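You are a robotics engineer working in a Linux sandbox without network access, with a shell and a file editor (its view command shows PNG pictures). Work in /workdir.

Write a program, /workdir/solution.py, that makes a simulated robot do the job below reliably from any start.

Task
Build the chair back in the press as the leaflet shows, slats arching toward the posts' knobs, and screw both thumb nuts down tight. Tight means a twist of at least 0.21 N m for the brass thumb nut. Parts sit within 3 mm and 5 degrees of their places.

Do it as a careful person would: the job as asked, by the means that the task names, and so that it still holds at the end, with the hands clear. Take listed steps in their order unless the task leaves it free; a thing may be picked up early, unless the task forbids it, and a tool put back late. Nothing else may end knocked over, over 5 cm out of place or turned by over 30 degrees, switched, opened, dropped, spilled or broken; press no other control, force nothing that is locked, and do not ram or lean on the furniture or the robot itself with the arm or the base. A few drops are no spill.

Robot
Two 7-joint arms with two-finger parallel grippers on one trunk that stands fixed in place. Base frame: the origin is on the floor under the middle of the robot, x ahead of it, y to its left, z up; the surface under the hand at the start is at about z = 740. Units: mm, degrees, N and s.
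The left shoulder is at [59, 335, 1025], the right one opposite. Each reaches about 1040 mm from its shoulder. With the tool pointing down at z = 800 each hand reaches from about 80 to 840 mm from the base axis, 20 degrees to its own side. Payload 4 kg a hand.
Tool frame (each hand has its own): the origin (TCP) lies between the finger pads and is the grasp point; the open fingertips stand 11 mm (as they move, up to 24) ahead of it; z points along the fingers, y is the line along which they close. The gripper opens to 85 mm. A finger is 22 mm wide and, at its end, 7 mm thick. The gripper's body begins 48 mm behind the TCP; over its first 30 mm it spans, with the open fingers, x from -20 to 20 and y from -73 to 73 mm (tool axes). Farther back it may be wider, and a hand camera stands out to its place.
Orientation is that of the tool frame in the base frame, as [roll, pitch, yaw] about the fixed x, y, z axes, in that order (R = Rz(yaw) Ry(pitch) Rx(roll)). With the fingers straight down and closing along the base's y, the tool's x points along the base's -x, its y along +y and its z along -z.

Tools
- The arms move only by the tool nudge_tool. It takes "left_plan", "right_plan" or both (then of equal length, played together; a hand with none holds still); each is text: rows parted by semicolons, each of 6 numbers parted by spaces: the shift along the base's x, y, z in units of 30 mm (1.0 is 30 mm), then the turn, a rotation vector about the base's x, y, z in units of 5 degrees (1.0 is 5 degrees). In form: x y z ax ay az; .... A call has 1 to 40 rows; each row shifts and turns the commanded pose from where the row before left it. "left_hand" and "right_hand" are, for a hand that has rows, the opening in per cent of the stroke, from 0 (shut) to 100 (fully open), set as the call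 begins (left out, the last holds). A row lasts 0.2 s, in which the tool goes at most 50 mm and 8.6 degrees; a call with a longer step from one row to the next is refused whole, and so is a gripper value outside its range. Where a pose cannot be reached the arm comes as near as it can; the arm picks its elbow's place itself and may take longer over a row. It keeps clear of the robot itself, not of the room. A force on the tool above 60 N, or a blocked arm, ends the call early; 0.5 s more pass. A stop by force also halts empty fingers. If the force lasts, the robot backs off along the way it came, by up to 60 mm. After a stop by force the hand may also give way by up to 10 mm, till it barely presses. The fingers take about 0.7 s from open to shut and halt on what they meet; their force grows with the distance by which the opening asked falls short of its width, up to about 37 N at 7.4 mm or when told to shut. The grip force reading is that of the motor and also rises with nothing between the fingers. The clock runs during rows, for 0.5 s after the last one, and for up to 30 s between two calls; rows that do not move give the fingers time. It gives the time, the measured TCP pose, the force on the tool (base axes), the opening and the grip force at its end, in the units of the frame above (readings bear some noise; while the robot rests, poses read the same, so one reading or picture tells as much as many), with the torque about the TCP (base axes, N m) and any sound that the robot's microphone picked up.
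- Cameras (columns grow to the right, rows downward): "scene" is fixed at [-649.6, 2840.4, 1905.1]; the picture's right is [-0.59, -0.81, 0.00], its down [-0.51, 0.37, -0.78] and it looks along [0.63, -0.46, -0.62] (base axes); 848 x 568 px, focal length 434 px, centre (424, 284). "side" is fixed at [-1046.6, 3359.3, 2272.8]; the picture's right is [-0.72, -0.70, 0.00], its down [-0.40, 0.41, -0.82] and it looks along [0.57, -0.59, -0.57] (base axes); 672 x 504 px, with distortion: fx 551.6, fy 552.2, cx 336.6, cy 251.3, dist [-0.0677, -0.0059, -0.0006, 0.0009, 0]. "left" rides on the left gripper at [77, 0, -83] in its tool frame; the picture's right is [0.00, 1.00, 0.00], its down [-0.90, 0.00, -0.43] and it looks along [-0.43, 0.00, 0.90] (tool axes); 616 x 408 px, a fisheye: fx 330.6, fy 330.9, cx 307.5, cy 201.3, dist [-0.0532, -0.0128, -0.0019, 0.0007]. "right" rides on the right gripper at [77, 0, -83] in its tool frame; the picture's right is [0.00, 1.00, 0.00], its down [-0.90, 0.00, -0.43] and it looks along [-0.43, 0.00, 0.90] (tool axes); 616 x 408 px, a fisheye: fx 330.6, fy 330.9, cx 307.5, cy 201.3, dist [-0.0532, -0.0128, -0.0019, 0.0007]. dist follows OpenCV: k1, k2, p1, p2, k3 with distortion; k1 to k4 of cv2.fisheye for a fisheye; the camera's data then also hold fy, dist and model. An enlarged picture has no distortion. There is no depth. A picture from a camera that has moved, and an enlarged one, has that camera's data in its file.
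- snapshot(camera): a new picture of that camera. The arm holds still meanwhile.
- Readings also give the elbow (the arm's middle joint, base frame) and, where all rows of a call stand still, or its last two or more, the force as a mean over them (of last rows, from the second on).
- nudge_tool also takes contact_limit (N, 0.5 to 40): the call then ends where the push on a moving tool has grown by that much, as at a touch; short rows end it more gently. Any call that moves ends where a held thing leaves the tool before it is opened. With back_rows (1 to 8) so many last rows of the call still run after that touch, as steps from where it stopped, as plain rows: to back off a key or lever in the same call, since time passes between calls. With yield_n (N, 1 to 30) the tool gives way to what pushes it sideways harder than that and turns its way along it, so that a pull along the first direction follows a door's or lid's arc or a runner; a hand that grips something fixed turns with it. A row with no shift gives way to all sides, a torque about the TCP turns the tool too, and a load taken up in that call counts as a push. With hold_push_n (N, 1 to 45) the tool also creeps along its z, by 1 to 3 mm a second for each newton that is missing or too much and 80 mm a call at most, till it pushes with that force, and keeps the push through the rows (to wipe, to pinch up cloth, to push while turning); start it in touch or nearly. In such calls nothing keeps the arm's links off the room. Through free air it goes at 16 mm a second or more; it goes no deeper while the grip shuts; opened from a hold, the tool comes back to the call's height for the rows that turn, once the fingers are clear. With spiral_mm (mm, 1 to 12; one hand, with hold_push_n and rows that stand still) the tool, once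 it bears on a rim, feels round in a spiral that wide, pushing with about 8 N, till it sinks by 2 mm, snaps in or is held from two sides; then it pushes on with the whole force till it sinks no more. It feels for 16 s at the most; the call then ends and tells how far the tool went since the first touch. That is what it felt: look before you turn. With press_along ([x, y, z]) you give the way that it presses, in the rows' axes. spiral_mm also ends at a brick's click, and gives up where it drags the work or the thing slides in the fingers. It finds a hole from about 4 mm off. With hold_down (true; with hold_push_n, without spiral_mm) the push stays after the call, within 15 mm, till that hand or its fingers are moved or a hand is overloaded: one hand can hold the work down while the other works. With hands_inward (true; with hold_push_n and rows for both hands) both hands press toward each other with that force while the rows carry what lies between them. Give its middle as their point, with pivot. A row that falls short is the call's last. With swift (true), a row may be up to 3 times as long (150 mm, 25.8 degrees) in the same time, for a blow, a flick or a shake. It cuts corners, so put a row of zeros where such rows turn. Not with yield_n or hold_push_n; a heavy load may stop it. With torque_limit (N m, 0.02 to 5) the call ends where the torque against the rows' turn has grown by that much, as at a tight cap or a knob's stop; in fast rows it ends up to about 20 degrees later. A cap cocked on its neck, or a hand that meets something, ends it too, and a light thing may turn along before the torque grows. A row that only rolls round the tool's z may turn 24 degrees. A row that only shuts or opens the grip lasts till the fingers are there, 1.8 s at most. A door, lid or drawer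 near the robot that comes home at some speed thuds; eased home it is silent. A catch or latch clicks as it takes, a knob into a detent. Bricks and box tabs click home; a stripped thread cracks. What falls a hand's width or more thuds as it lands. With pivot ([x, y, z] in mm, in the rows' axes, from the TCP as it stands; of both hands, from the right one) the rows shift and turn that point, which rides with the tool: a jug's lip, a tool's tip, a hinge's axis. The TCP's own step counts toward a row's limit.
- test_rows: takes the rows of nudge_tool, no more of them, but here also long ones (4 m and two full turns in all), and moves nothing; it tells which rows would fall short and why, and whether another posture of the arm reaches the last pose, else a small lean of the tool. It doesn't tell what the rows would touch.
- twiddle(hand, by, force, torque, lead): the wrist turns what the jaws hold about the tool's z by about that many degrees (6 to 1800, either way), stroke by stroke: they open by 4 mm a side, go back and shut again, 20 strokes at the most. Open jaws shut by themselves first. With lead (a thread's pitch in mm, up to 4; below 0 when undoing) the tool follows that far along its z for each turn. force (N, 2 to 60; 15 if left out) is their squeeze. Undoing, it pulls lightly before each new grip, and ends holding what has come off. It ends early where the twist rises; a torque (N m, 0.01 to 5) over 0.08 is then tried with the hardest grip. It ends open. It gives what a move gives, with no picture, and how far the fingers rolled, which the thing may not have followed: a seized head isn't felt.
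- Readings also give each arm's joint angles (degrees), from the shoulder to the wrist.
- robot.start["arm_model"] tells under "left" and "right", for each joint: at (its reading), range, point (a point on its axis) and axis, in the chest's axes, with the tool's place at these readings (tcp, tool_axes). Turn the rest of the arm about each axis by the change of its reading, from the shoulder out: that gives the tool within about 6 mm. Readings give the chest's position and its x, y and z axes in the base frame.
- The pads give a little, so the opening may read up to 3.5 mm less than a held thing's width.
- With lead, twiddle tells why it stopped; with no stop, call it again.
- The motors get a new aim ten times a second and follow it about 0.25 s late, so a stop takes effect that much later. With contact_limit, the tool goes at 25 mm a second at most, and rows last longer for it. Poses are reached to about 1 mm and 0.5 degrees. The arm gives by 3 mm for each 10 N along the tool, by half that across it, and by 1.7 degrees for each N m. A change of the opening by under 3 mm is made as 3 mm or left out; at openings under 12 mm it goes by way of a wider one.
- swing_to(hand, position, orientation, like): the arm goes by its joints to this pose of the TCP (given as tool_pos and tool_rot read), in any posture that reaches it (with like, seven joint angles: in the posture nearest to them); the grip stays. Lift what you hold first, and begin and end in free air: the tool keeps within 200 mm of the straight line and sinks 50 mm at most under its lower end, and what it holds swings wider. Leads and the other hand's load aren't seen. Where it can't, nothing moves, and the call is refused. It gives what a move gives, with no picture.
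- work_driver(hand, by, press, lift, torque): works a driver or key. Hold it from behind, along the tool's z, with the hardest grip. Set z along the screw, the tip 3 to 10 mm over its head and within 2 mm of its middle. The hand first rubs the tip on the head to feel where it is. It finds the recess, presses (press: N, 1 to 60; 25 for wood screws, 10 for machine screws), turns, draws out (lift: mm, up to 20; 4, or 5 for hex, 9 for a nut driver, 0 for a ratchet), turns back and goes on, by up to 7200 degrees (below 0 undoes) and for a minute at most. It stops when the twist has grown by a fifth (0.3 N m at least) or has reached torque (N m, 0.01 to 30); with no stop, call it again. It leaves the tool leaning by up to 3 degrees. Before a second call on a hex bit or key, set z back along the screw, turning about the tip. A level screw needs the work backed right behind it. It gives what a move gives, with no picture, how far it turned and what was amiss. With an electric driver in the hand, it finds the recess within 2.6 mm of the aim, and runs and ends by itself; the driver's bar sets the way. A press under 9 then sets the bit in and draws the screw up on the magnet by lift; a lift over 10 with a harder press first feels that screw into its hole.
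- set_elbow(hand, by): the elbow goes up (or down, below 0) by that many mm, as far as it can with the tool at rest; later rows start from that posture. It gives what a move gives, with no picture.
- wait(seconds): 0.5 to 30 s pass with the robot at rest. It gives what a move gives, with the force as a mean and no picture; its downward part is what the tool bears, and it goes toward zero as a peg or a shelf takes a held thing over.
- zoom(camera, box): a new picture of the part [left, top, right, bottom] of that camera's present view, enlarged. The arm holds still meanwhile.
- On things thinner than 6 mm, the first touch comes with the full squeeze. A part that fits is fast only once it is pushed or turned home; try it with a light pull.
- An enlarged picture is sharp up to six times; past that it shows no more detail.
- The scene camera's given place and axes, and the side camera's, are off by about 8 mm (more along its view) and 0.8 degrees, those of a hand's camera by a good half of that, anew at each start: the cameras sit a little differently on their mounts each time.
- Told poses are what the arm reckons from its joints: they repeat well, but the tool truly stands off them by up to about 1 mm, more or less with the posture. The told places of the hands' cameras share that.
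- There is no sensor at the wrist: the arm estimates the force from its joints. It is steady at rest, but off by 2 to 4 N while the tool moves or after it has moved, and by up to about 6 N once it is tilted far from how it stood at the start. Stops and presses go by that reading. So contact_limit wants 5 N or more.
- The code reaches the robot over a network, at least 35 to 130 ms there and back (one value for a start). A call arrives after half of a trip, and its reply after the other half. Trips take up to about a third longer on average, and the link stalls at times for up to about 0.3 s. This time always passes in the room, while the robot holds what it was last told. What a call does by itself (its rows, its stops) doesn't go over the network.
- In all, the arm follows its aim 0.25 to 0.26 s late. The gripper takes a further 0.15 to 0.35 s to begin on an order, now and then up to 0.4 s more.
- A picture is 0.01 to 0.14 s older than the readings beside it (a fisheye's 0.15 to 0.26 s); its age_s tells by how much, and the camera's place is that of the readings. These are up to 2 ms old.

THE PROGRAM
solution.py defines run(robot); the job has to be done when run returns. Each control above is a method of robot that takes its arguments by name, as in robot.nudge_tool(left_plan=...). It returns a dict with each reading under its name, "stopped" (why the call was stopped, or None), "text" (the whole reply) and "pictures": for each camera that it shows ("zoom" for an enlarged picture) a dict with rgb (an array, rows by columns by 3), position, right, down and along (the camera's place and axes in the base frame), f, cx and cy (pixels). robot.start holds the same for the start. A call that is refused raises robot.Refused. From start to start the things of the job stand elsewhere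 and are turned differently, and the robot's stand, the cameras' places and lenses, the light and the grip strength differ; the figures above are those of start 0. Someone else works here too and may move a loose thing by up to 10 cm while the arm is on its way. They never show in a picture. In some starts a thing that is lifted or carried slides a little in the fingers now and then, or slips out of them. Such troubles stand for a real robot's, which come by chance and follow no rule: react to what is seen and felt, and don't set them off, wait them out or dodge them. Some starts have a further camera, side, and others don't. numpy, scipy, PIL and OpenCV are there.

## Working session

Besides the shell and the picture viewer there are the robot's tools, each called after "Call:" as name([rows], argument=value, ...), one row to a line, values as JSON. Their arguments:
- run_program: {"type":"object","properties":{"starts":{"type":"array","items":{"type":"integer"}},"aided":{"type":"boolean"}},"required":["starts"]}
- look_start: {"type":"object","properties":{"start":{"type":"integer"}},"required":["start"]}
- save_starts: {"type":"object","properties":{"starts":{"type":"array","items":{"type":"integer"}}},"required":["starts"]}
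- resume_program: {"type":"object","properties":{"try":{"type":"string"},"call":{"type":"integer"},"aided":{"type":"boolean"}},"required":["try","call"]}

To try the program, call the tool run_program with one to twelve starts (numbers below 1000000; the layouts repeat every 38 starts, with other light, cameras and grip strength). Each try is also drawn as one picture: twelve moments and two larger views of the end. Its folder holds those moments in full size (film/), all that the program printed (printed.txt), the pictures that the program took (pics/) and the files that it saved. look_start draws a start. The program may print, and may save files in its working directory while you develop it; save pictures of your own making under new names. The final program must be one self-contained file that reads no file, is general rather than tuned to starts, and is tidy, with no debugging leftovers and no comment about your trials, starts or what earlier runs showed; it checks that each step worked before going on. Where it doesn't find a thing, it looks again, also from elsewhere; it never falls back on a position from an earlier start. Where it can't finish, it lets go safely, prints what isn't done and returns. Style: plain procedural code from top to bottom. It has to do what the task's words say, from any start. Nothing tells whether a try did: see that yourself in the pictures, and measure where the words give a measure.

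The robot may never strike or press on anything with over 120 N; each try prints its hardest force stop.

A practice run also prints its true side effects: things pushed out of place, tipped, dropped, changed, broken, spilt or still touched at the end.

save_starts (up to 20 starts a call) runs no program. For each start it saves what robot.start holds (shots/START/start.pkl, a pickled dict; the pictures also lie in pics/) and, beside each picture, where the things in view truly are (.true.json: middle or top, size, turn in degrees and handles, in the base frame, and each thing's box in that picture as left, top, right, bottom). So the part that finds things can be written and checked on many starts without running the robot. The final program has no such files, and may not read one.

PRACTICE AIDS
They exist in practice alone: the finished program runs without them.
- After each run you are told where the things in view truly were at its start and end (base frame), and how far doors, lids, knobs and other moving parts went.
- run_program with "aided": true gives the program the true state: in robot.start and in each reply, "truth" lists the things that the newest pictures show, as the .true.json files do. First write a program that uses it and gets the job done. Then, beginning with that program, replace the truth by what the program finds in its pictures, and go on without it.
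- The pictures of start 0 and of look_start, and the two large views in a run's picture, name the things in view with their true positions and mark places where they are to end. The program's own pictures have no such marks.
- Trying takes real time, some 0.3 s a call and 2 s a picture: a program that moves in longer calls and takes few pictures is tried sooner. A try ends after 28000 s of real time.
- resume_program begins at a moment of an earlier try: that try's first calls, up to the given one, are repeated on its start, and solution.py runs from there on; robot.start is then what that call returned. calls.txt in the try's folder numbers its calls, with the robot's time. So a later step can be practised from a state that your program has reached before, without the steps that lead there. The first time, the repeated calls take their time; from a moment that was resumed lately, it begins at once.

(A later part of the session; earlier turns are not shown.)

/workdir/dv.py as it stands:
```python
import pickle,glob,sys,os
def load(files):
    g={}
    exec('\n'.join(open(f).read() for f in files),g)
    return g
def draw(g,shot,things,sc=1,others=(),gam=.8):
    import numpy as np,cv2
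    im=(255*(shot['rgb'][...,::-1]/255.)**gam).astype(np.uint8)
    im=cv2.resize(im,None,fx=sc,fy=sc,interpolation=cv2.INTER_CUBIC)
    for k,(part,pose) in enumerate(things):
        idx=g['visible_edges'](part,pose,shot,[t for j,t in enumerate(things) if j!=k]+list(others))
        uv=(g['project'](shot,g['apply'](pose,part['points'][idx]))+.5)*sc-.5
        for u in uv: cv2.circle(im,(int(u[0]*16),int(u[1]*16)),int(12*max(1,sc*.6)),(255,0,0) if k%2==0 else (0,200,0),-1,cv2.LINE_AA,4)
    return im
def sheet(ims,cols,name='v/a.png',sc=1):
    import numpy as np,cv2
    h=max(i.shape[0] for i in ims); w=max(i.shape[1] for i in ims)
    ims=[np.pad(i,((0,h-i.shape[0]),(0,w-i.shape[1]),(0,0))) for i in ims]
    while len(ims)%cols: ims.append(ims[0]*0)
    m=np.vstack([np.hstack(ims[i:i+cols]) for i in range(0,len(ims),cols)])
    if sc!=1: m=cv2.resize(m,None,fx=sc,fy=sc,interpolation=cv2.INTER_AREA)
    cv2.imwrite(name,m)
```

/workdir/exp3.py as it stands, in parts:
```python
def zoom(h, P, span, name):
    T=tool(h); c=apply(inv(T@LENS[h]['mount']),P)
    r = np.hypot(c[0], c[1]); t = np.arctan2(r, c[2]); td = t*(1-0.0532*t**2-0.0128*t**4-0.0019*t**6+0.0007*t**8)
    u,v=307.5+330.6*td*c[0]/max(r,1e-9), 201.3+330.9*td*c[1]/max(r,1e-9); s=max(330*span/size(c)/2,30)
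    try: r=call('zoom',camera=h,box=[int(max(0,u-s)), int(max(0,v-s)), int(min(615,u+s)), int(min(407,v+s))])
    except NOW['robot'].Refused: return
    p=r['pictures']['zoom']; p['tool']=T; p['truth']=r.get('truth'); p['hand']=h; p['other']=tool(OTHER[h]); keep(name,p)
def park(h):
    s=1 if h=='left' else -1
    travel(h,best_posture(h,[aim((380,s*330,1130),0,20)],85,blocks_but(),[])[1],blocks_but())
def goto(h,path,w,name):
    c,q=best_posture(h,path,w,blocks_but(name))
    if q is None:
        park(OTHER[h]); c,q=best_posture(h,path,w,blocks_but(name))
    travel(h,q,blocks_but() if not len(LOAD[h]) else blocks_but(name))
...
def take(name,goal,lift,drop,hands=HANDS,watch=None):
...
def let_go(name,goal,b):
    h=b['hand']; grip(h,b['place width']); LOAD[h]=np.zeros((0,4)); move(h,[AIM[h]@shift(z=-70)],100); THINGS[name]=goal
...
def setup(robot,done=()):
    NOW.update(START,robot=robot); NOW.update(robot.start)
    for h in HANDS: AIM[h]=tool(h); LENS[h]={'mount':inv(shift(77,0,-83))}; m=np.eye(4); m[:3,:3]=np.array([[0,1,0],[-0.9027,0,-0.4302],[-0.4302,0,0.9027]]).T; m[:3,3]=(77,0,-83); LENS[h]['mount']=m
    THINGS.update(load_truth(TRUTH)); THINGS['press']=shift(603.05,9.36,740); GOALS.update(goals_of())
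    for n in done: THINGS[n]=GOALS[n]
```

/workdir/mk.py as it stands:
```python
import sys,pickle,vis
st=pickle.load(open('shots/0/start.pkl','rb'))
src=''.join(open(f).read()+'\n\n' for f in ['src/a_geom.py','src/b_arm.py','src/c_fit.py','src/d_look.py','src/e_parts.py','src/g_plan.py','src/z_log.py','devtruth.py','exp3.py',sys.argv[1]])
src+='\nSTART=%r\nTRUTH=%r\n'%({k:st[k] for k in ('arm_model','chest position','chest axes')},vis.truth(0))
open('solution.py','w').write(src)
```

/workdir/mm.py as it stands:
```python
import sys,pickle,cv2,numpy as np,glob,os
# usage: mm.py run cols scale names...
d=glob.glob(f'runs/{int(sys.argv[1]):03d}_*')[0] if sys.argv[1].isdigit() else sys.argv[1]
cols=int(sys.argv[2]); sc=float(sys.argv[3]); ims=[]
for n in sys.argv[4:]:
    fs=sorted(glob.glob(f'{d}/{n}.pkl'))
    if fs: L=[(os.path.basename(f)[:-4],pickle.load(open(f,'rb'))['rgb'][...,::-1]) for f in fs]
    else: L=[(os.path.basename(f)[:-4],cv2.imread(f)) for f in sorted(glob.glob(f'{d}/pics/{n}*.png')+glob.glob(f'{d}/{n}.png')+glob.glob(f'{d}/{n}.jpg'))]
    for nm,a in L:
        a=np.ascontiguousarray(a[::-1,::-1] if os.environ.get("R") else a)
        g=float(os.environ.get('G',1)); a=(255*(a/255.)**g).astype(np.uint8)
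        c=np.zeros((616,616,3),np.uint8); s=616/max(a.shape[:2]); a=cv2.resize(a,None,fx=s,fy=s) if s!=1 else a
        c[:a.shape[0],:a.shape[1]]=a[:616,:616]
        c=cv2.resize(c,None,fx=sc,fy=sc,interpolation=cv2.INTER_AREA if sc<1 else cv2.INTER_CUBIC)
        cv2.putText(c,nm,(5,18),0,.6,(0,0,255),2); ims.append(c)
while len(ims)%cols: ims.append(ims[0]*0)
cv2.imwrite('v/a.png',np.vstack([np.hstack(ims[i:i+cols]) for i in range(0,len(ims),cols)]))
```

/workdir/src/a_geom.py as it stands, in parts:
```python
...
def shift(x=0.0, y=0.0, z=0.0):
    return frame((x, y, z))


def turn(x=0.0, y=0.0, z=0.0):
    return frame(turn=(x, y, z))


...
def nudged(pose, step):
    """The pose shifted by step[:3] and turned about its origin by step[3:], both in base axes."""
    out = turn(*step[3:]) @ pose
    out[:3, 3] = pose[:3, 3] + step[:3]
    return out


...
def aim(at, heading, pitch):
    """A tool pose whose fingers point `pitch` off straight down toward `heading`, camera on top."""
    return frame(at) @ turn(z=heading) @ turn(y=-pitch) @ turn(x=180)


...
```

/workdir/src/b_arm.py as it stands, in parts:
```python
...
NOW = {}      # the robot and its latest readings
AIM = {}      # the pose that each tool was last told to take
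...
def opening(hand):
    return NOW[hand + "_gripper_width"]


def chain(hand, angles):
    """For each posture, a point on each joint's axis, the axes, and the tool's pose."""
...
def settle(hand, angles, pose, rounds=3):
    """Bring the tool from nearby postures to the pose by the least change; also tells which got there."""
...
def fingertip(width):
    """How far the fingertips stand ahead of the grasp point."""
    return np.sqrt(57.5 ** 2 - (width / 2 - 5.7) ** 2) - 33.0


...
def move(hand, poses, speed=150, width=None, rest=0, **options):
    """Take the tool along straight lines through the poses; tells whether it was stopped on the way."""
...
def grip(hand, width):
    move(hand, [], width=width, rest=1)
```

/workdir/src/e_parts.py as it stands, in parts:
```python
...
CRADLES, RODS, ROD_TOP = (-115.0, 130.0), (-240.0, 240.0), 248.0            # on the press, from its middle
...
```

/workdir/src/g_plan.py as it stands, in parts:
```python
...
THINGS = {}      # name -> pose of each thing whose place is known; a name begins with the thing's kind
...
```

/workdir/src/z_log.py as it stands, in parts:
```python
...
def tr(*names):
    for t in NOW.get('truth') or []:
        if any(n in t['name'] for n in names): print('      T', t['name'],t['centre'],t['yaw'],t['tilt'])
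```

```bash
cd /workdir; cat > t5.py <<'E'
from dv import *
g=load(['src/a_geom.py','src/b_arm.py']); globals().update(g)
np.set_printoptions(precision=0,suppress=True,linewidth=170)
NOW.update(pickle.load(open('shots/0/start.pkl','rb')))
for q,by,res in (([3,36,-12,65,7,80,-44],-60,[11,35,1,65,-1,78,-98]),([11,35,1,65,-1,78,-98],-60,[18,35,16,66,-9,78,-152]),([7,35,-4,65,2,79,-75],180,[-17,51,-71,64,48,92,75]),([-17,52,-72,64,49,93,74],-60,[-15,47,-60,63,40,88,19]),([-12,44,-50,63,32,85,-69],180,[-19,59,-87,64,60,100,95]),([-19,58,-85,64,59,99,96],-180,[-12,44,-50,63,32,85,-69])):
    a=np.array([q],float); T=chain('right',a)[2][0]
    for k in range(1,31): a,_=settle('right',a,nudged(T,np.r_[0,0,0,0,0,by*k/30]))
    print(a[0],res)
E
python3 t5.py
```

```text
[ 10.  35.   2.  66.  -1.  79. -98.] [11, 35, 1, 65, -1, 78, -98]
[  19.   36.   15.   64.   -8.   79. -154.] [18, 35, 16, 66, -9, 78, -152]
[-10.  43. -44.  61.  29.  87.  88.] [-17, 51, -71, 64, 48, 92, 75]
[-14.  47. -60.  64.  40.  89.  19.] [-15, 47, -60, 63, 40, 88, 19]
[-17.  58. -83.  60.  59. 101.  98.] [-19, 59, -87, 64, 60, 100, 95]
[-12.  44. -50.  63.  33.  86. -70.] [-12, 44, -50, 63, 32, 85, -69]
```

```bash
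cd /workdir; cat > e7.py <<'E'
def run(robot):
    setup(robot,['post lower','rung 0','rung 1','rung 2','slat 0','slat 1','slat 2','post upper','saddle 0','saddle 1','bar 0'])
    P=THINGS['press']; h='right'
    THINGS['washer 0']=P@shift(0,RODS[0],227.5); THINGS['nut 0']=P@shift(0,RODS[0],237)
    move(h,[shift(z=70)@AIM[h]],100); park(h)
    name='washer 1'; goal=P@shift(0,RODS[1],238); R=(603,249.36,990)
    b,h=take(name,goal,40,45,('right',))
    move(h,[shift(z=17)@b['place']],60,rest=1); zoom(h,R,70,'w_a')
    move(h,[b['place']],25,contact_limit=6,rest=1); zoom(h,R,70,'w_b')
    let_go(name,P@shift(0,RODS[1],227.5),b); tr('washer')
    name='nut 1'; goal=P@shift(0,RODS[1],248+7.5-10)
    b,h=take(name,goal,40,40,('right',))
    move(h,[shift(z=16)@b['place']],60,rest=1); zoom(h,R,70,'n_a')
    move(h,[shift(z=-4)@b['place']],10,contact_limit=6,rest=1); zoom(h,R,70,'n_b'); tr('brass')
    let_go(name,goal,b); zoom(h,R,70,'n_c'); tr('brass'); park(h)
    h='left'
    def at(hd,z): return aim((603,249.36,z),hd,30)@shift(x=2.5,z=5-fingertip(31))
    z=984; hs=np.arange(45,-76,-10)
    goto(h,[at(45,z)@shift(z=-60)]+[at(a,z) for a in hs],42,name); grip(h,42); move(h,[at(45,z)],80)
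    for k in range(12):
        grip(h,0); move(h,[at(a,z) for a in hs[1:]],rest=2)
        if k%3==0: zoom(h,R,70,'s_%d'%k); tr('brass')
        grip(h,42); move(h,[at(a,z) for a in hs[::-1][1:]]); z-=1.25/3
E
python3 mk.py e7.py
```

```text
(no output)
```

Call:
resume_program(try="018_start0", call=242, aided=true)

```text
start 0: the program ran to its end; ended at 755 s after 90 calls; force stops 0; side effects: none; picture: runs/020_start0/film.png
truly, at the start (base frame, mm): ash chair post middle [361.0, -34.0, 754.0], turned -92.0 degrees; ash chair post middle [419.0, 93.0, 754.0], turned -89.0 degrees; short oak rung middle [450.0, 454.0, 818.0], turned -90.0 degrees; short oak rung middle [505.0, 454.0, 818.0], turned -90.0 degrees; short oak rung middle [560.0, 454.0, 818.0], turned -90.0 degrees; arched cherry slat middle [451.0, 382.0, 818.0], turned -90.0 degrees; arched cherry slat middle [506.0, 382.0, 818.0], turned -90.0 degrees; arched cherry slat middle [561.0, 382.0, 818.0], turned -90.0 degrees; walnut saddle block middle [436.0, -351.0, 752.0], turned -29.0 degrees; walnut saddle block middle [341.0, -377.0, 752.0], turned -174.0 degrees; press bar middle [521.0, 27.0, 750.0], turned -88.0 degrees; steel washer middle [621.0, -319.0, 756.0], turned -107.0 degrees; steel washer middle [601.0, -386.0, 756.0], turned -107.0 degrees; brass thumb nut middle [357.0, -292.0, 747.0], turned -87.0 degrees; brass thumb nut middle [414.0, -417.0, 747.0], turned -67.0 degrees
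truly, at the end (base frame, mm): ash chair post middle [603.0, 3.0, 782.0], turned -90.0 degrees; ash chair post middle [603.0, 3.0, 920.0], turned -90.0 degrees; short oak rung middle [603.0, 170.0, 851.0], turned -135.0 degrees; short oak rung middle [603.0, 110.0, 851.0], turned -150.0 degrees; short oak rung middle [603.0, 50.0, 851.0], turned -150.0 degrees; arched cherry slat middle [603.0, -21.0, 851.0], turned -90.0 degrees; arched cherry slat middle [603.0, -81.0, 851.0], turned -90.0 degrees; arched cherry slat middle [603.0, -141.0, 851.0], turned -90.0 degrees; walnut saddle block middle [603.0, 139.0, 934.0], turned 90.0 degrees; walnut saddle block middle [603.0, -106.0, 934.0], turned 90.0 degrees; press bar middle [603.0, 9.0, 956.0], turned -90.0 degrees; steel washer middle [603.0, 250.0, 967.0], turned -44.0 degrees; steel washer middle [603.0, -230.0, 967.0], turned -50.0 degrees; brass thumb nut middle [603.0, -230.0, 977.0], turned 38.0 degrees; brass thumb nut middle [502.0, -372.0, 747.0], turned -57.0 degrees; parts block middle [505.0, 421.0, 751.0], turned -90.0 degrees
 25, 89, 19, 53, -74]  {'left_hand': 0.0} 
   #75 706s nudge l [600.8, 256.6, 999.1] [179.7, -29.8, -74.5] F [-4.1, 0.5, 3.6] T [0.3, -0.44, 0.26] w 7.0 J [-28, 35, -35, 80, -10, 61, 79]   
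   #76 708s nudge l [600.9, 256.8, 998.0] [179.9, -30.0, -74.9] F [-2.0, -0.6, 1.5] T [0.14, -0.38, 0.2] w 42.2 J [-29, 35, -35, 80, -10, 61, 80]  {'left_hand': 49.41} 
   #77 713s nudge l [597.6, 244.3, 998.3] [-180.0, -29.9, 44.9] F [-0.2, -1.8, 1.2] T [0.53, 0.19, 0.31] w 42.2 J [41, 27, 25, 89, 19, 53, -74]   
   #78 715s nudge l [597.6, 244.5, 998.4] [-180.0, -29.9, 44.9] F [-1.5, -0.9, 1.7] T [0.38, 0.21, 0.32] w 7.0 J [41, 27, 25, 89, 19, 53, -74]  {'left_hand': 0.0} 
   #79 721s nudge l [600.9, 256.8, 998.5] [179.9, -30.0, -74.8] F [0.0, -1.4, 2.1] T [0.31, -0.36, 0.3] w 7.0 J [-29, 35, -35, 80, -10, 61, 79]   
      T brass thumb nut [603.0, -230.0, 977.0] 38.0 0
      T brass thumb nut [502.0, -372.0, 747.0] -57.0 0
   #81 722s nudge l [601.0, 256.7, 997.8] [179.9, -30.0, -74.8] F [0.0, -0.8, 0.2] T [0.16, -0.24, 0.08] w 42.2 J [-29, 35, -35, 80, -10, 61, 80]  {'left_hand': 49.41} 
   #82 727s nudge l [597.3, 244.4, 997.4] [-179.9, -30.0, 44.8] F [0.3, -2.4, -1.1] T [0.79, 0.21, 0.41] w 42.2 J [41, 27, 25, 89, 19, 53, -74]   
   #83 729s nudge l [597.5, 244.3, 997.4] [-179.7, -30.0, 44.8] F [-0.3, -2.2, -0.4] T [0.65, 0.1, 0.58] w 7.0 J [41, 27, 25, 89, 19, 53, -74]  {'left_hand': 0.0} 
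   #84 734s nudge l [600.9, 256.5, 998.0] [-180.0, -29.7, -75.0] F [-0.7, 4.3, 2.5] T [-0.14, 0.22, -0.36] w 7.0 J [-29, 35, -35, 80, -10, 61, 79]   
   #85 736s nudge l [600.9, 255.8, 997.6] [-180.0, -29.7, -75.0] F [1.2, 2.3, 0.3] T [-0.24, 0.1, -0.29] w 42.2 J [-29, 35, -35, 80, -10, 61, 79]  {'left_hand': 49.41} 
   #86 741s nudge l [597.6, 244.2, 997.1] [-180.0, -29.9, 44.8] F [1.1, -1.8, -0.5] T [0.48, 0.35, 0.46] w 42.2 J [41, 27, 25, 90, 19, 53, -74]   
   #87 742s nudge l [597.5, 244.4, 997.2] [-180.0, -29.9, 44.8] F [0.8, -1.2, -0.6] T [0.64, 0.31, 0.39] w 7.0 J [41, 27, 25, 90, 19, 53, -74]  {'left_hand': 0.0} 
   #88 748s nudge l [600.8, 256.4, 997.5] [179.8, -30.1, -74.6] F [1.7, -0.5, 2.0] T [0.07, -0.05, -0.07] w 7.0 J [-29, 35, -35, 80, -10, 61, 79]   
   #89 750s nudge l [600.9, 256.7, 996.6] [179.8, -30.1, -75.1] F [2.1, 0.1, -0.5] T [0.05, 0.01, -0.2] w 42.2 J [-29, 35, -35, 80, -10, 61, 80]  {'left_hand': 49.41} 
   #90 755s nudge l [597.6, 244.1, 996.6] [-179.8, -29.9, 45.0] F [0.2, -3.3, -0.3] T [0.71, 0.02, 0.39] w 42.2 J [41, 27, 25, 89, 19, 53, -74]
```

```bash
cd /workdir; cat runs/020_start0/printed.txt | cut -c1-230 | head -62; python3 mm.py 20 5 0.5 w_a w_b n_a n_b n_c 's_*'
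```

```text
   #1 508s nudge r [603.0, -230.4, 1069.3] [179.7, 0.4, 142.5] F [1.1, 0.7, 0.1] T [-0.1, 0.11, -0.17] w 42.2 J [-15, 52, -81, 53, 54, 105, 102]   
   #2 510s swing r [575.3, -157.8, 1122.6] [169.9, 4.8, 112.3] F [0.8, -0.8, 0.4] T [0.02, 0.34, 0.02] w 42.2 J [-6, 33, -55, 60, 34, 89, 72] dq 1.6  
   #3 514s swing r [380.1, -330.1, 1130.0] [-179.9, -20.3, -0.1] F [2.0, -1.5, 0.6] T [0.15, 0.51, -0.01] w 42.5 J [-29, -14, -20, 105, -8, 68, 10] dq 1.3  
== washer 1 right 4.697658196529178 24
   #4 518s swing r [370.1, -168.5, 1016.7] [-146.6, 11.0, -13.5] F [0.9, -3.5, 1.3] T [0.54, 0.38, 0.09] w 42.2 J [28, 7, 35, 116, -41, 70, 9] dq 2.6  
   #5 523s swing r [568.4, -303.1, 826.9] [180.0, -39.8, -17.2] F [1.2, -0.6, -0.3] T [-0.22, 0.18, -0.35] w 42.5 J [64, 77, 91, 130, -113, 59, 59] dq 1.8  
   #6 524s nudge r [612.0, -316.2, 773.0] [180.0, -39.7, -17.2] F [0.7, -1.2, 1.2] T [0.06, 0.22, -0.15] w 39.2 J [58, 84, 84, 123, -122, 58, 58]  {'right_hand': 47.06} 
   #7 526s nudge r [611.9, -316.1, 773.1] [180.0, -39.7, -17.2] F [0.8, -1.4, 1.2] T [0.09, 0.23, -0.14] w 24.1 J [58, 84, 84, 123, -122, 58, 58]  {'right_hand': 0.0} 
   #8 526s nudge r [611.4, -316.3, 813.6] [-179.8, -39.9, -17.2] F [3.1, -1.7, 0.2] T [0.03, 0.59, -0.24] w 24.1 J [59, 80, 89, 123, -115, 58, 57]   
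   #9 530s swing l [380.2, 330.5, 1130.1] [-180.0, -20.0, -0.1] F [1.7, -1.0, -1.6] T [0.46, 0.32, 0.32] w 46.6 J [-28, -14, -19, 105, -8, 68, 10] dq 1.8  
   #10 535s swing r [438.6, -356.5, 948.5] [-162.3, -18.4, -32.1] F [3.1, -1.9, 0.6] T [0.37, 0.73, -0.01] w 24.1 J [53, 47, 112, 131, -69, 79, 57] dq 3.4  
   #11 539s swing r [506.1, 49.4, 1048.1] [-176.0, -20.2, 23.5] F [1.4, -2.5, -0.7] T [0.51, 0.41, 0.24] w 24.1 J [78, 33, 63, 80, -37, 64, 11] dq 3.3  
   #12 541s swing r [596.6, 242.7, 1039.1] [179.9, -40.1, 44.9] F [1.5, -3.1, -0.2] T [0.52, 0.5, 0.2] w 24.1 J [61, 43, 30, 61, -30, 41, 15] dq 1.6  
   #13 542s nudge r [595.6, 242.2, 1011.9] [179.9, -40.1, 44.9] F [2.0, -2.1, 1.2] T [0.18, 0.57, 0.15] w 24.1 J [61, 43, 29, 64, -31, 37, 17]   
   #15 544s nudge r [596.1, 242.4, 993.9] [179.9, -40.0, 44.9] F [2.4, -2.4, 0.8] T [0.36, 0.57, 0.3] w 24.1 J [60, 44, 27, 66, -31, 34, 17]  {'contact_limit': 6} 
   #17 545s nudge r [596.2, 242.3, 994.2] [179.9, -40.0, 44.9] F [2.2, -2.7, 1.1] T [0.36, 0.56, 0.3] w 40.3 J [60, 44, 28, 66, -31, 34, 17]  {'right_hand': 47.06} 
   #18 546s nudge r [564.3, 210.3, 1047.8] [179.9, -40.0, 44.9] F [2.2, -3.2, -0.3] T [0.33, 0.53, 0.18] w 40.3 J [63, 36, 29, 72, -28, 36, 16]   
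      T steel washer [603.0, 250.0, 967.0] -44.0 0
      T steel washer [603.0, -230.0, 967.0] -50.0 0
== nut 1 right 3.711186631997142 31
   #19 550s swing r [480.2, 179.6, 1028.0] [-177.9, -43.6, 23.7] F [3.5, -2.4, 0.4] T [0.18, 0.69, 0.32] w 40.7 J [94, 35, 54, 91, -19, 26, -17] dq 0.8  
   #20 554s swing r [404.5, -350.6, 809.7] [179.9, -49.9, -81.8] F [0.0, 1.9, 1.1] T [0.06, -0.07, -0.41] w 40.3 J [82, 92, 91, 121, -53, 57, -52] dq 2.2  
   #21 555s nudge r [404.5, -350.7, 809.6] [179.8, -49.9, -81.7] F [-0.1, 1.9, 1.1] T [0.07, -0.08, -0.39] w 47.7 J [82, 92, 91, 121, -53, 57, -52]  {'right_hand': 55.29} 
   #22 556s nudge r [411.7, -404.8, 764.8] [179.7, -49.9, -81.7] F [-1.8, 0.9, 1.2] T [-0.09, -0.28, -0.1] w 47.7 J [75, 95, 84, 124, -64, 47, -45]   
   #23 558s nudge r [411.8, -404.5, 764.9] [179.8, -49.9, -81.7] F [-1.7, 0.8, 1.3] T [-0.07, -0.27, -0.09] w 0.0 J [75, 95, 84, 124, -64, 47, -45]  {'right_hand': 0.0} 
   #24 559s nudge r [411.7, -403.9, 804.8] [179.9, -49.8, -81.7] F [-0.7, 0.5, 0.1] T [-0.12, -0.16, -0.2] w 0.0 J [75, 91, 89, 125, -59, 49, -42]   
   #25 564s swing r [337.7, -265.5, 868.3] [155.3, -5.8, -24.6] F [-0.1, 0.7, 0.7] T [-0.06, 0.0, -0.12] w 0.0 J [80, 46, 76, 120, -24, 57, -16] dq 2.1  
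   #26 567s swing r [444.0, 150.7, 1072.1] [-170.7, -31.2, 56.5] F [1.8, -1.4, 0.1] T [0.35, 0.59, 0.13] w 0.0 J [54, 22, 16, 82, -30, 51, 32] dq 0.5  
   #27 570s swing r [599.4, 236.5, 1042.7] [-180.0, -50.0, 74.9] F [0.7, -4.1, 1.0] T [0.35, 0.31, 0.11] w 0.0 J [26, 43, -17, 64, -30, 36, 58] dq 0.8  
   #28 571s nudge r [599.4, 236.5, 1018.4] [179.9, -50.0, 74.9] F [0.9, -2.9, -0.3] T [0.55, 0.3, 0.22] w 0.0 J [26, 45, -19, 66, -31, 32, 61]   
   #30 573s nudge r [599.5, 236.7, 1012.4] [179.6, -50.4, 75.1] F [0.6, -3.1, 1.7] T [0.4, 0.28, 0.28] w 0.0 J [25, 45, -20, 67, -31, 31, 62]  {'contact_limit': 6} stopped in row 7 (right hand): the force on the tool changed by as
      T brass thumb nut [603.0, -230.0, 977.0] 38.0 0
      T brass thumb nut [502.0, -372.0, 747.0] -57.0 0
   #32 574s nudge r [599.8, 236.7, 1012.3] [179.7, -50.0, 75.0] F [-0.1, -3.2, 0.7] T [0.46, 0.19, 0.16] w 47.4 J [25, 45, -19, 67, -31, 32, 61]  {'right_hand': 55.29} 
   #33 576s nudge r [584.7, 183.9, 1057.1] [179.7, -50.0, 75.0] F [0.8, -2.0, -0.7] T [0.33, 0.4, 0.03] w 47.4 J [19, 38, -21, 73, -32, 34, 63]   
      T brass thumb nut [603.0, -230.0, 977.0] 38.0 0
      T brass thumb nut [502.0, -372.0, 747.0] -57.0 0
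   #35 579s swing r [379.7, -330.6, 1129.9] [-179.8, -20.2, -0.3] F [2.7, -0.8, 1.4] T [0.08, 0.7, 0.1] w 47.4 J [-28, -14, -19, 105, -8, 68, 10] dq 2.7  
   #36 584s swing l [577.1, 222.9, 1053.9] [179.9, -29.9, 44.9] F [0.8, -0.3, 0.1] T [0.26, 0.43, 0.31] w 46.6 J [44, 23, 24, 85, 20, 63, -75] dq 1.1  
   #37 585s nudge l [577.1, 222.9, 1053.8] [179.9, -29.9, 44.9] F [0.8, -0.4, -0.1] T [0.28, 0.43, 0.31] w 42.9 J [44, 23, 24, 85, 20, 63, -75]  {'left_hand': 49.41} 
   #38 587s nudge l [598.0, 244.4, 1000.9] [-180.0, -29.8, 44.9] F [0.5, -2.6, 1.4] T [0.39, 0.25, 0.45] w 42.9 J [40, 27, 24, 89, 19, 53, -74]   
   #39 588s nudge l [597.8, 244.4, 1001.0] [179.9, -29.8, 44.8] F [0.6, -2.6, 2.2] T [0.24, 0.35, 0.52] w 7.0 J [40, 27, 24, 89, 19, 53, -74]  {'left_hand': 0.0} 
   #40 594s nudge l [601.0, 256.7, 1001.6] [179.8, -30.1, -74.6] F [-0.2, -0.2, 1.9] T [0.32, -0.18, 0.07] w 7.0 J [-29, 35, -34, 80, -11, 62, 80]   
      T brass thumb nut [603.0, -230.0, 977.0] 38.0 0
      T brass thumb nut [502.0, -372.0, 747.0] -57.0 0
   #42 595s nudge l [601.0, 256.7, 1001.6] [179.8, -30.1, -74.6] F [0.2, -0.7, 2.1] T [0.31, -0.07, -0.08] w 42.2 J [-29, 35, -34, 80, -11, 62, 80]  {'left_hand': 49.41} 
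   #43 600s nudge l [598.0, 244.1, 1001.0] [-179.9, -29.8, 44.8] F [1.1, -0.5, 2.7] T [0.34, 0.47, 0.51] w 42.2 J [40, 27, 24, 89, 19, 54, -74]   
   #44 602s nudge l [597.5, 244.2, 1001.3] [-179.8, -29.8, 44.8] F [-1.4, 0.3, 3.5] T [0.54, 0.59, 0.55] w 7.0 J [40, 27, 24, 89, 19, 54, -74]  {'left_hand': 0.0} 
   #45 608s nudge l [601.0, 256.6, 1001.9] [179.7, -29.9, -74.7] F [-2.0, 0.3, 4.0] T [0.2, -0.24, -0.02] w 7.0 J [-28, 35, -34, 80, -11, 62, 79]   
   #46 609s nudge l [601.0, 256.8, 1000.8] [180.0, -30.3, -74.9] F [1.4, -0.9, 1.5] T [0.1, -0.03, -0.2] w 42.2 J [-29, 35, -34, 80, -11, 61, 80]  {'left_hand': 49.41} 
   #47 615s nudge l [597.4, 244.1, 1000.5] [179.9, -30.0, 45.1] F [-0.4, -0.2, 1.3] T [0.08, 0.19, 0.36] w 42.2 J [40, 27, 24, 89, 19, 53, -75]   
   #48 616s nudge l [597.4, 244.0, 1000.8] [-179.9, -30.0, 45.1] F [-1.1, -0.4, 0.9] T [0.02, 0.03, 0.29] w 7.0 J [40, 27, 24, 89, 19, 54, -74]  {'left_hand': 0.0} 
   #49 622s nudge l [601.0, 256.5, 1001.3] [179.8, -30.0, -74.7] F [0.8, -0.4, 1.8] T [-0.1, 0.05, 0.06] w 7.0 J [-28, 35, -34, 80, -11, 62, 80]   
   #50 623s nudge l [600.9, 256.7, 1000.4] [179.8, -30.0, -74.7] F [0.9, -0.9, -0.4] T [0.01, -0.06, -0.06] w 42.2 J [-28, 35, -34, 80, -11, 62, 80]  {'left_hand': 49.41} 
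   #51 628s nudge l [598.2, 244.6, 1001.1] [179.9, -29.8, 44.9] F [1.1, 0.5, 0.4] T [0.29, 0.28, 0.3] w 42.2 J [40, 27, 24, 89, 19, 53, -74]   
   #52 630s nudge l [597.8, 244.6, 1000.8] [-180.0, -29.8, 44.9] F [0.9, 1.5, 0.3] T [0.23, 0.28, 0.38] w 7.0 J [40, 27, 24, 89, 19, 53, -74]  {'left_hand': 0.0} 
   #53 636s nudge l [600.7, 256.6, 1001.1] [179.8, -29.9, -74.8] F [2.6, 2.1, 1.9] T [-0.22, 0.02, 0.0] w 7.0 J [-28, 35, -34, 80, -11, 62, 80]   
      T brass thumb nut [603.0, -230.0, 977.0] 38.0 0
      T brass thumb nut [502.0, -372.0, 747.0] -57.0 0
   #55 638s nudge l [600.7, 256.6, 1001.1] [179.8, -29.9, -74.9] F [1.3, 2.3, 0.7] T [-0.31, 0.08, -0.17] w 42.2 J [-28, 35, -34, 80, -11, 62, 80]  {'left_hand': 49.41} 
   #56 643s nudge l [597.8, 244.3, 1000.1] [-179.9, -29.9, 45.0] F [-1.3, -0.2, 0.8] T [0.26, 0.0, 0.27] w 42.2 J [40, 27, 25, 89, 19, 53, -74]   
   #57 644s nudge l [597.7, 244.5, 999.8] [-179.9, -29.9, 45.0] F [-2.7, -0.2, 1.7] T [0.22, 0.05, 0.41] w 7.0 J [40, 27, 24, 89, 19, 53, -74]  {'left_hand': 0.0} 
```

View /workdir/v/a.png

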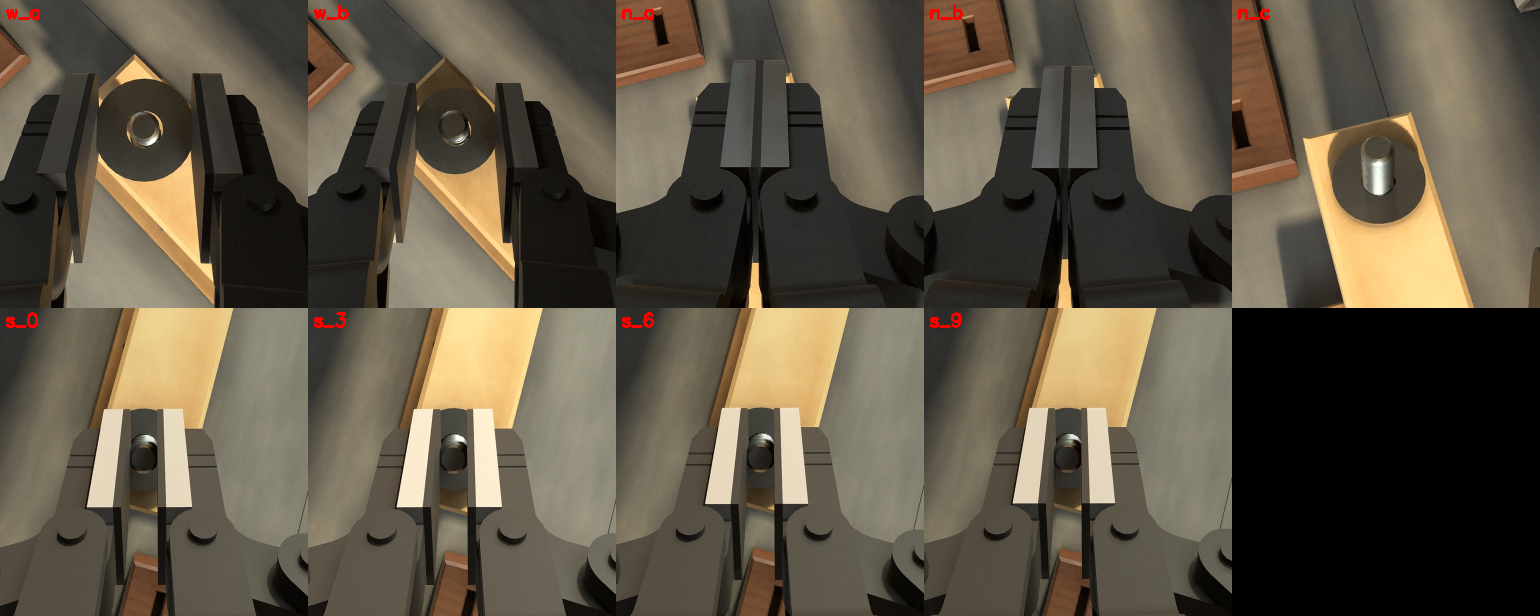

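```bash
cd /workdir; cat > e7.py <<'E'
def run(robot):
    setup(robot,['post lower','rung 0','rung 1','rung 2','slat 0','slat 1','slat 2','post upper','saddle 0','saddle 1','bar 0'])
    P=THINGS['press']; h='right'
    THINGS['washer 0']=P@shift(0,RODS[0],227.5); THINGS['nut 0']=P@shift(0,RODS[0],237);THINGS['washer 1']=P@shift(0,RODS[1],227.5)
    R=(603,249.36,990); THINGS['nut 1']=shift(502,-372,747.5)@turn(z=-57)
    move(h,[shift(z=50)@AIM[h]],100)
    name='nut 1'; goal=P@shift(0,RODS[1],248+7.5-10)
    b,h=take(name,goal,40,40,('right',))
    if opening(h)<25: return
    move(h,[shift(z=16)@b['place']],60,rest=1); zoom(h,R,70,'n_a')
    move(h,[shift(z=-4)@b['place']],10,contact_limit=6,rest=1); zoom(h,R,70,'n_b'); tr('brass')
    let_go(name,goal,b); zoom(h,R,70,'n_c'); tr('brass'); park(h)
    h='left'
    def at(hd,z): return aim((603,249.36,z),hd,30)@shift(x=2.5,z=5-fingertip(31))
    z=984; hs=np.arange(45,-76,-10)
    goto(h,[at(45,z)@shift(z=-60)]+[at(a,z) for a in hs],42,name); grip(h,42); move(h,[at(45,z)],80)
    for k in range(15):
        grip(h,0); move(h,[at(a,z) for a in hs[1:]],rest=2)
        if k%3==0: zoom(h,R,70,'s_%02d'%k); tr('brass')
        grip(h,42); move(h,[at(a,z) for a in hs[::-1][1:]]); z-=1.25/3
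E
python3 mk.py e7.py
```

```text
(no output)
```

Call:
resume_program(try="020_start0", call=264, aided=true)

```text
start 0: the program crashed; ended at 564 s after 6 calls; force stops 0; side effects: lb nut is still touched; picture: runs/021_start0/film.png
truly, at the start (base frame, mm): ash chair post middle [361.0, -34.0, 754.0], turned -92.0 degrees; ash chair post middle [419.0, 93.0, 754.0], turned -89.0 degrees; short oak rung middle [450.0, 454.0, 818.0], turned -90.0 degrees; short oak rung middle [505.0, 454.0, 818.0], turned -90.0 degrees; short oak rung middle [560.0, 454.0, 818.0], turned -90.0 degrees; arched cherry slat middle [451.0, 382.0, 818.0], turned -90.0 degrees; arched cherry slat middle [506.0, 382.0, 818.0], turned -90.0 degrees; arched cherry slat middle [561.0, 382.0, 818.0], turned -90.0 degrees; walnut saddle block middle [436.0, -351.0, 752.0], turned -29.0 degrees; walnut saddle block middle [341.0, -377.0, 752.0], turned -174.0 degrees; press bar middle [521.0, 27.0, 750.0], turned -88.0 degrees; steel washer middle [621.0, -319.0, 756.0], turned -107.0 degrees; steel washer middle [601.0, -386.0, 756.0], turned -107.0 degrees; brass thumb nut middle [357.0, -292.0, 747.0], turned -87.0 degrees; brass thumb nut middle [414.0, -417.0, 747.0], turned -67.0 degrees
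truly, at the end (base frame, mm): ash chair post middle [603.0, 3.0, 782.0], turned -90.0 degrees; ash chair post middle [603.0, 3.0, 920.0], turned -90.0 degrees; short oak rung middle [603.0, 170.0, 851.0], turned -135.0 degrees; short oak rung middle [603.0, 110.0, 851.0], turned -150.0 degrees; short oak rung middle [603.0, 50.0, 851.0], turned -150.0 degrees; arched cherry slat middle [603.0, -21.0, 851.0], turned -90.0 degrees; arched cherry slat middle [603.0, -81.0, 851.0], turned -90.0 degrees; arched cherry slat middle [603.0, -141.0, 851.0], turned -90.0 degrees; walnut saddle block middle [603.0, 139.0, 934.0], turned 90.0 degrees; walnut saddle block middle [603.0, -106.0, 934.0], turned 90.0 degrees; press bar middle [603.0, 9.0, 956.0], turned -90.0 degrees; steel washer middle [603.0, -230.0, 967.0], turned -50.0 degrees; brass thumb nut middle [603.0, -230.0, 977.0], turned 38.0 degrees; brass thumb nut middle [502.0, -372.0, 788.0], turned -57.0 degrees; washer rest middle [611.0, -352.0, 747.0], turned -107.0 degrees; leaflet middle [828.0, -194.0, 873.0], turned -93.0 degrees
   #1 557s nudge r [412.2, -404.1, 815.5] [179.8, -49.8, -81.7] F [-1.1, 1.8, -0.8] T [-0.29, -0.09, -0.15] w 47.7 J [75, 90, 90, 125, -58, 49, -42]   
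== nut 1 right 3.135257844696201 31
   #2 559s swing r [481.0, -307.4, 809.2] [179.6, -50.1, -71.5] F [-0.6, -0.8, 1.4] T [0.03, -0.18, -0.34] w 47.7 J [80, 84, 83, 112, -45, 48, -59] dq 1.9  
   #3 560s nudge r [497.3, -359.3, 764.4] [179.6, -50.1, -71.6] F [-0.4, 1.2, 1.1] T [-0.09, 0.05, -0.28] w 47.7 J [72, 86, 76, 114, -52, 37, -54]  {'right_hand': 55.29} 
   #4 562s nudge r [497.1, -358.9, 764.6] [179.7, -50.1, -71.6] F [-0.3, 1.2, 0.7] T [-0.13, 0.05, -0.31] w 30.7 J [72, 86, 76, 114, -52, 37, -54]  {'right_hand': 0.0} 
   #5 563s nudge r [497.4, -359.1, 804.9] [179.6, -50.0, -71.6] F [-0.8, -0.4, -1.2] T [-0.16, -0.22, -0.27] w 30.7 J [73, 83, 81, 114, -49, 40, -51]   
   #6 564s swing l [380.4, 330.1, 1130.0] [-180.0, -19.9, -0.2] F [1.2, 0.1, -1.2] T [0.27, 0.24, 0.24] w 46.2 J [-28, -14, -19, 105, -8, 68, 10] dq 1.8  
Traceback (most recent call last):
  File "solution.py", line 930, in run
    b,h=take(name,goal,40,40,('right',))
        ~~~~^^^^^^^^^^^^^^^^^^^^^^^^^^^^
  File "solution.py", line 906, in take
    goto(h,place_path(b['place'],drop),b['place width'],name)
    ~~~~^^^^^^^^^^^^^^^^^^^^^^^^^^^^^^^^^^^^^^^^^^^^^^^^^^^^^
  File "solution.py", line 891, in goto
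    travel(h,q,blocks_but() if not len(LOAD[h]) else blocks_but(name))
    ~~~~~~^^^^^^^^^^^^^^^^^^^^^^^^^^^^^^^^^^^^^^^^^^^^^^^^^^^^^^^^^^^^
  File "solution.py", line 392, in travel
    if np.abs(goal - joints(hand)).max() < 0.5:
              ~~~~~^~~~~~~~~~~~~~
TypeError: unsupported operand type(s) for -: 'NoneType' and 'float'
```

```bash
cd /workdir; cat runs/021_start0/printed.txt | grep -v "left_hand': 49\|230.0, 977" | cut -c1-170 | head -72; python3 mm.py 21 4 0.5 n_a n_b n_c 's_*'
```

```text
   #1 557s nudge r [412.2, -404.1, 815.5] [179.8, -49.8, -81.7] F [-1.1, 1.8, -0.8] T [-0.29, -0.09, -0.15] w 47.7 J [75, 90, 90, 125, -58, 49, -42]   
== nut 1 right 3.135257844696201 31
   #2 559s swing r [481.0, -307.4, 809.2] [179.6, -50.1, -71.5] F [-0.6, -0.8, 1.4] T [0.03, -0.18, -0.34] w 47.7 J [80, 84, 83, 112, -45, 48, -59] dq 1.9  
   #3 560s nudge r [497.3, -359.3, 764.4] [179.6, -50.1, -71.6] F [-0.4, 1.2, 1.1] T [-0.09, 0.05, -0.28] w 47.7 J [72, 86, 76, 114, -52, 37, -54]  {'right_hand': 55.29} 
   #4 562s nudge r [497.1, -358.9, 764.6] [179.7, -50.1, -71.6] F [-0.3, 1.2, 0.7] T [-0.13, 0.05, -0.31] w 30.7 J [72, 86, 76, 114, -52, 37, -54]  {'right_hand': 0.0} 
   #5 563s nudge r [497.4, -359.1, 804.9] [179.6, -50.0, -71.6] F [-0.8, -0.4, -1.2] T [-0.16, -0.22, -0.27] w 30.7 J [73, 83, 81, 114, -49, 40, -51]   
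   #6 564s swing l [380.4, 330.1, 1130.0] [-180.0, -19.9, -0.2] F [1.2, 0.1, -1.2] T [0.27, 0.24, 0.24] w 46.2 J [-28, -14, -19, 105, -8, 68, 10] dq 1.8  
Traceback (most recent call last):
  File "solution.py", line 930, in run
    b,h=take(name,goal,40,40,('right',))
        ~~~~^^^^^^^^^^^^^^^^^^^^^^^^^^^^
  File "solution.py", line 906, in take
    goto(h,place_path(b['place'],drop),b['place width'],name)
    ~~~~^^^^^^^^^^^^^^^^^^^^^^^^^^^^^^^^^^^^^^^^^^^^^^^^^^^^^
  File "solution.py", line 891, in goto
    travel(h,q,blocks_but() if not len(LOAD[h]) else blocks_but(name))
    ~~~~~~^^^^^^^^^^^^^^^^^^^^^^^^^^^^^^^^^^^^^^^^^^^^^^^^^^^^^^^^^^^^
  File "solution.py", line 392, in travel
    if np.abs(goal - joints(hand)).max() < 0.5:
              ~~~~~^~~~~~~~~~~~~~
TypeError: unsupported operand type(s) for -: 'NoneType' and 'float'
Traceback (most recent call last):
  File "/workdir/mm.py", line 17, in <module>
    cv2.imwrite('v/a.png',np.vstack([np.hstack(ims[i:i+cols]) for i in range(0,len(ims),cols)]))
                          ~~~~~~~~~^^^^^^^^^^^^^^^^^^^^^^^^^^^^^^^^^^^^^^^^^^^^^^^^^^^^^^^^^^^^
    return _nx.concatenate(arrs, 0, dtype=dtype, casting=casting)
           ~~~~~~~~~~~~~~~^^^^^^^^^^^^^^^^^^^^^^^^^^^^^^^^^^^^^^^
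ValueError: need at least one array to concatenate
```

View /workdir/v/a.png

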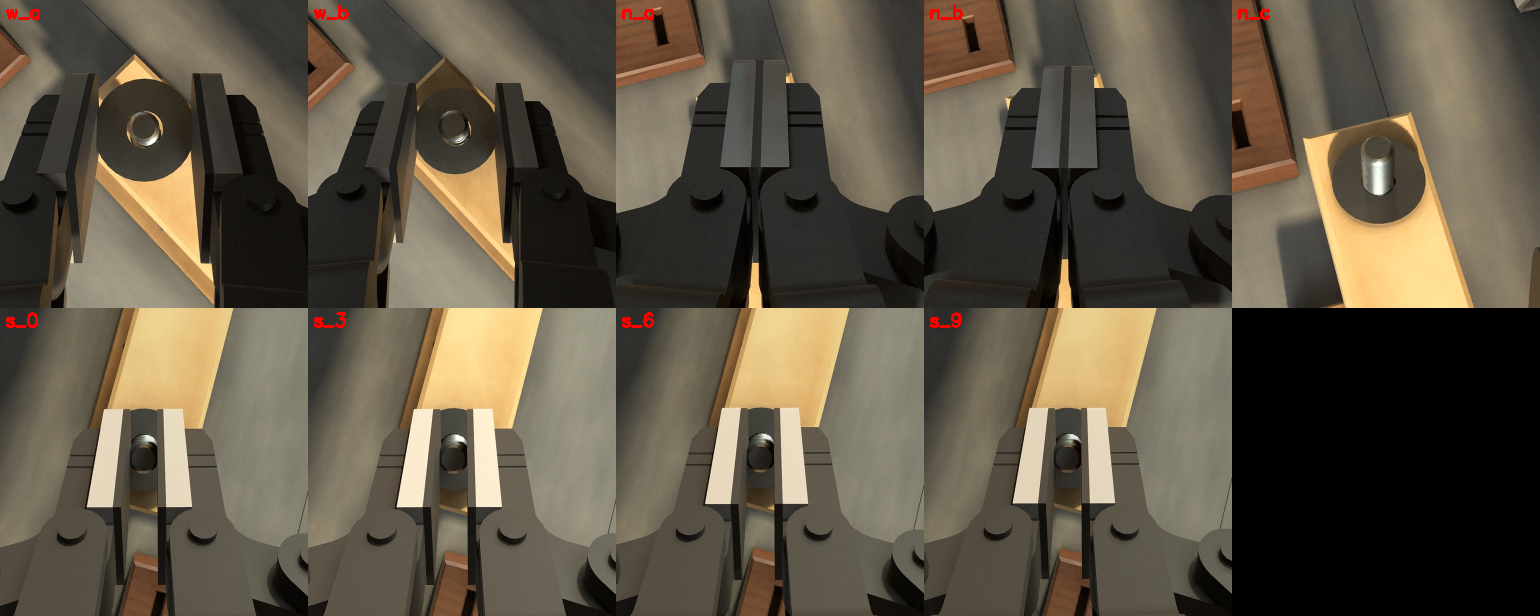

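```bash
cd /workdir; sed -i 's/aim((380,s\*330,1130),0,20)/aim((330,470 if s>0 else -340,1130),15 if s>0 else 0,15)/' exp3.py; python3 mk.py e7.py
```

```text
(no output)
```

Call:
resume_program(try="020_start0", call=264, aided=true)

```text
start 0: the program ran to its end; ended at 798 s after 85 calls; force stops 0; side effects: none; picture: runs/022_start0/film.png
truly, at the start (base frame, mm): ash chair post middle [361.0, -34.0, 754.0], turned -92.0 degrees; ash chair post middle [419.0, 93.0, 754.0], turned -89.0 degrees; short oak rung middle [450.0, 454.0, 818.0], turned -90.0 degrees; short oak rung middle [505.0, 454.0, 818.0], turned -90.0 degrees; short oak rung middle [560.0, 454.0, 818.0], turned -90.0 degrees; arched cherry slat middle [451.0, 382.0, 818.0], turned -90.0 degrees; arched cherry slat middle [506.0, 382.0, 818.0], turned -90.0 degrees; arched cherry slat middle [561.0, 382.0, 818.0], turned -90.0 degrees; walnut saddle block middle [436.0, -351.0, 752.0], turned -29.0 degrees; walnut saddle block middle [341.0, -377.0, 752.0], turned -174.0 degrees; press bar middle [521.0, 27.0, 750.0], turned -88.0 degrees; steel washer middle [621.0, -319.0, 756.0], turned -107.0 degrees; steel washer middle [601.0, -386.0, 756.0], turned -107.0 degrees; brass thumb nut middle [357.0, -292.0, 747.0], turned -87.0 degrees; brass thumb nut middle [414.0, -417.0, 747.0], turned -67.0 degrees
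truly, at the end (base frame, mm): ash chair post middle [603.0, 3.0, 782.0], turned -90.0 degrees; ash chair post middle [603.0, 3.0, 920.0], turned -90.0 degrees; short oak rung middle [603.0, 170.0, 851.0], turned -135.0 degrees; short oak rung middle [603.0, 110.0, 851.0], turned -150.0 degrees; short oak rung middle [603.0, 50.0, 851.0], turned -150.0 degrees; arched cherry slat middle [603.0, -21.0, 851.0], turned -90.0 degrees; arched cherry slat middle [603.0, -81.0, 851.0], turned -90.0 degrees; arched cherry slat middle [603.0, -141.0, 851.0], turned -90.0 degrees; walnut saddle block middle [603.0, 139.0, 934.0], turned 90.0 degrees; walnut saddle block middle [603.0, -106.0, 934.0], turned 90.0 degrees; press bar middle [603.0, 9.0, 956.0], turned -90.0 degrees; steel washer middle [603.0, 250.0, 967.0], turned -44.0 degrees; steel washer middle [603.0, -230.0, 967.0], turned -50.0 degrees; brass thumb nut middle [603.0, -230.0, 977.0], turned 38.0 degrees; brass thumb nut middle [603.0, 250.0, 977.0], turned 29.0 degrees; parts block middle [505.0, 421.0, 751.0], turned -90.0 degrees
7] T [0.49, 0.33, 0.38] w 31.1 J [41, 27, 26, 89, 18, 53, -73]  {'left_hand': 0.0} 
   #70 750s nudge l [601.1, 256.3, 996.9] [179.9, -29.9, -75.1] F [1.4, -0.1, -1.0] T [-0.05, -0.1, -0.13] w 30.7 J [-28, 35, -34, 80, -11, 61, 80]   
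   #71 751s nudge l [601.1, 256.3, 996.9] [179.9, -29.9, -75.1] F [0.9, -0.4, -1.0] T [-0.06, -0.09, -0.11] w 42.2 J [-28, 35, -34, 80, -11, 61, 80]  {'left_hand': 49.41} 
   #72 756s nudge l [598.0, 244.0, 996.9] [179.7, -30.2, 45.4] F [3.1, -1.4, -0.1] T [0.43, 0.6, 0.48] w 42.2 J [42, 27, 27, 90, 18, 52, -74]   
   #73 758s nudge l [597.5, 244.2, 997.0] [-179.9, -30.2, 44.7] F [4.2, -1.8, -0.4] T [0.62, 0.73, 0.54] w 31.1 J [42, 27, 27, 90, 18, 52, -74]  {'left_hand': 0.0} 
   #74 764s nudge l [600.9, 256.3, 997.1] [-180.0, -29.8, -74.8] F [1.1, -0.3, 3.2] T [0.03, -0.13, -0.05] w 31.1 J [-28, 35, -34, 80, -11, 61, 80]   
      T brass thumb nut [603.0, 250.0, 978.0] -91.0 0
   #76 765s nudge l [600.9, 256.4, 995.8] [-180.0, -29.8, -74.8] F [0.4, 0.0, 1.1] T [0.06, -0.03, -0.06] w 42.2 J [-28, 35, -34, 80, -11, 61, 80]  {'left_hand': 49.41} 
   #77 770s nudge l [597.9, 243.9, 996.6] [179.7, -30.3, 45.2] F [-1.0, -0.1, 0.9] T [0.22, -0.02, 0.17] w 42.2 J [42, 27, 27, 90, 18, 52, -74]   
   #78 772s nudge l [597.3, 244.0, 996.4] [179.8, -29.9, 45.2] F [-3.0, 0.2, 1.4] T [0.39, 0.09, 0.17] w 31.1 J [42, 27, 26, 90, 18, 52, -74]  {'left_hand': 0.0} 
   #79 778s nudge l [600.8, 257.1, 996.3] [179.8, -29.9, -74.8] F [-3.1, 0.5, -0.8] T [-0.09, -0.24, -0.02] w 30.7 J [-28, 35, -34, 80, -11, 61, 80]   
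   #80 779s nudge l [601.1, 255.8, 996.2] [179.8, -29.9, -74.8] F [-0.5, 0.3, -0.7] T [-0.15, -0.27, -0.02] w 42.2 J [-28, 35, -34, 80, -11, 61, 80]  {'left_hand': 49.41} 
   #81 784s nudge l [597.8, 244.1, 996.5] [179.7, -30.0, 45.3] F [0.8, 0.3, -0.5] T [0.21, 0.25, 0.14] w 42.2 J [42, 27, 27, 90, 18, 52, -74]   
   #82 786s nudge l [597.1, 244.0, 996.6] [179.9, -29.9, 45.2] F [-1.0, 1.7, 0.9] T [0.2, 0.32, 0.17] w 31.1 J [42, 27, 27, 90, 18, 52, -74]  {'left_hand': 0.0} 
   #83 792s nudge l [600.8, 257.0, 996.1] [179.9, -30.0, -75.0] F [-3.4, 1.7, 0.8] T [-0.16, -0.35, -0.06] w 30.7 J [-28, 35, -34, 80, -10, 61, 80]   
   #84 793s nudge l [601.1, 255.6, 995.3] [179.9, -30.0, -75.0] F [-0.4, 1.0, -1.2] T [-0.05, -0.28, -0.07] w 42.2 J [-28, 35, -34, 80, -10, 61, 80]  {'left_hand': 49.41} 
   #85 798s nudge l [597.4, 243.9, 995.9] [179.7, -30.1, 45.3] F [1.0, -2.4, 0.4] T [0.5, 0.36, 0.36] w 42.5 J [42, 27, 27, 90, 18, 52, -74]
```

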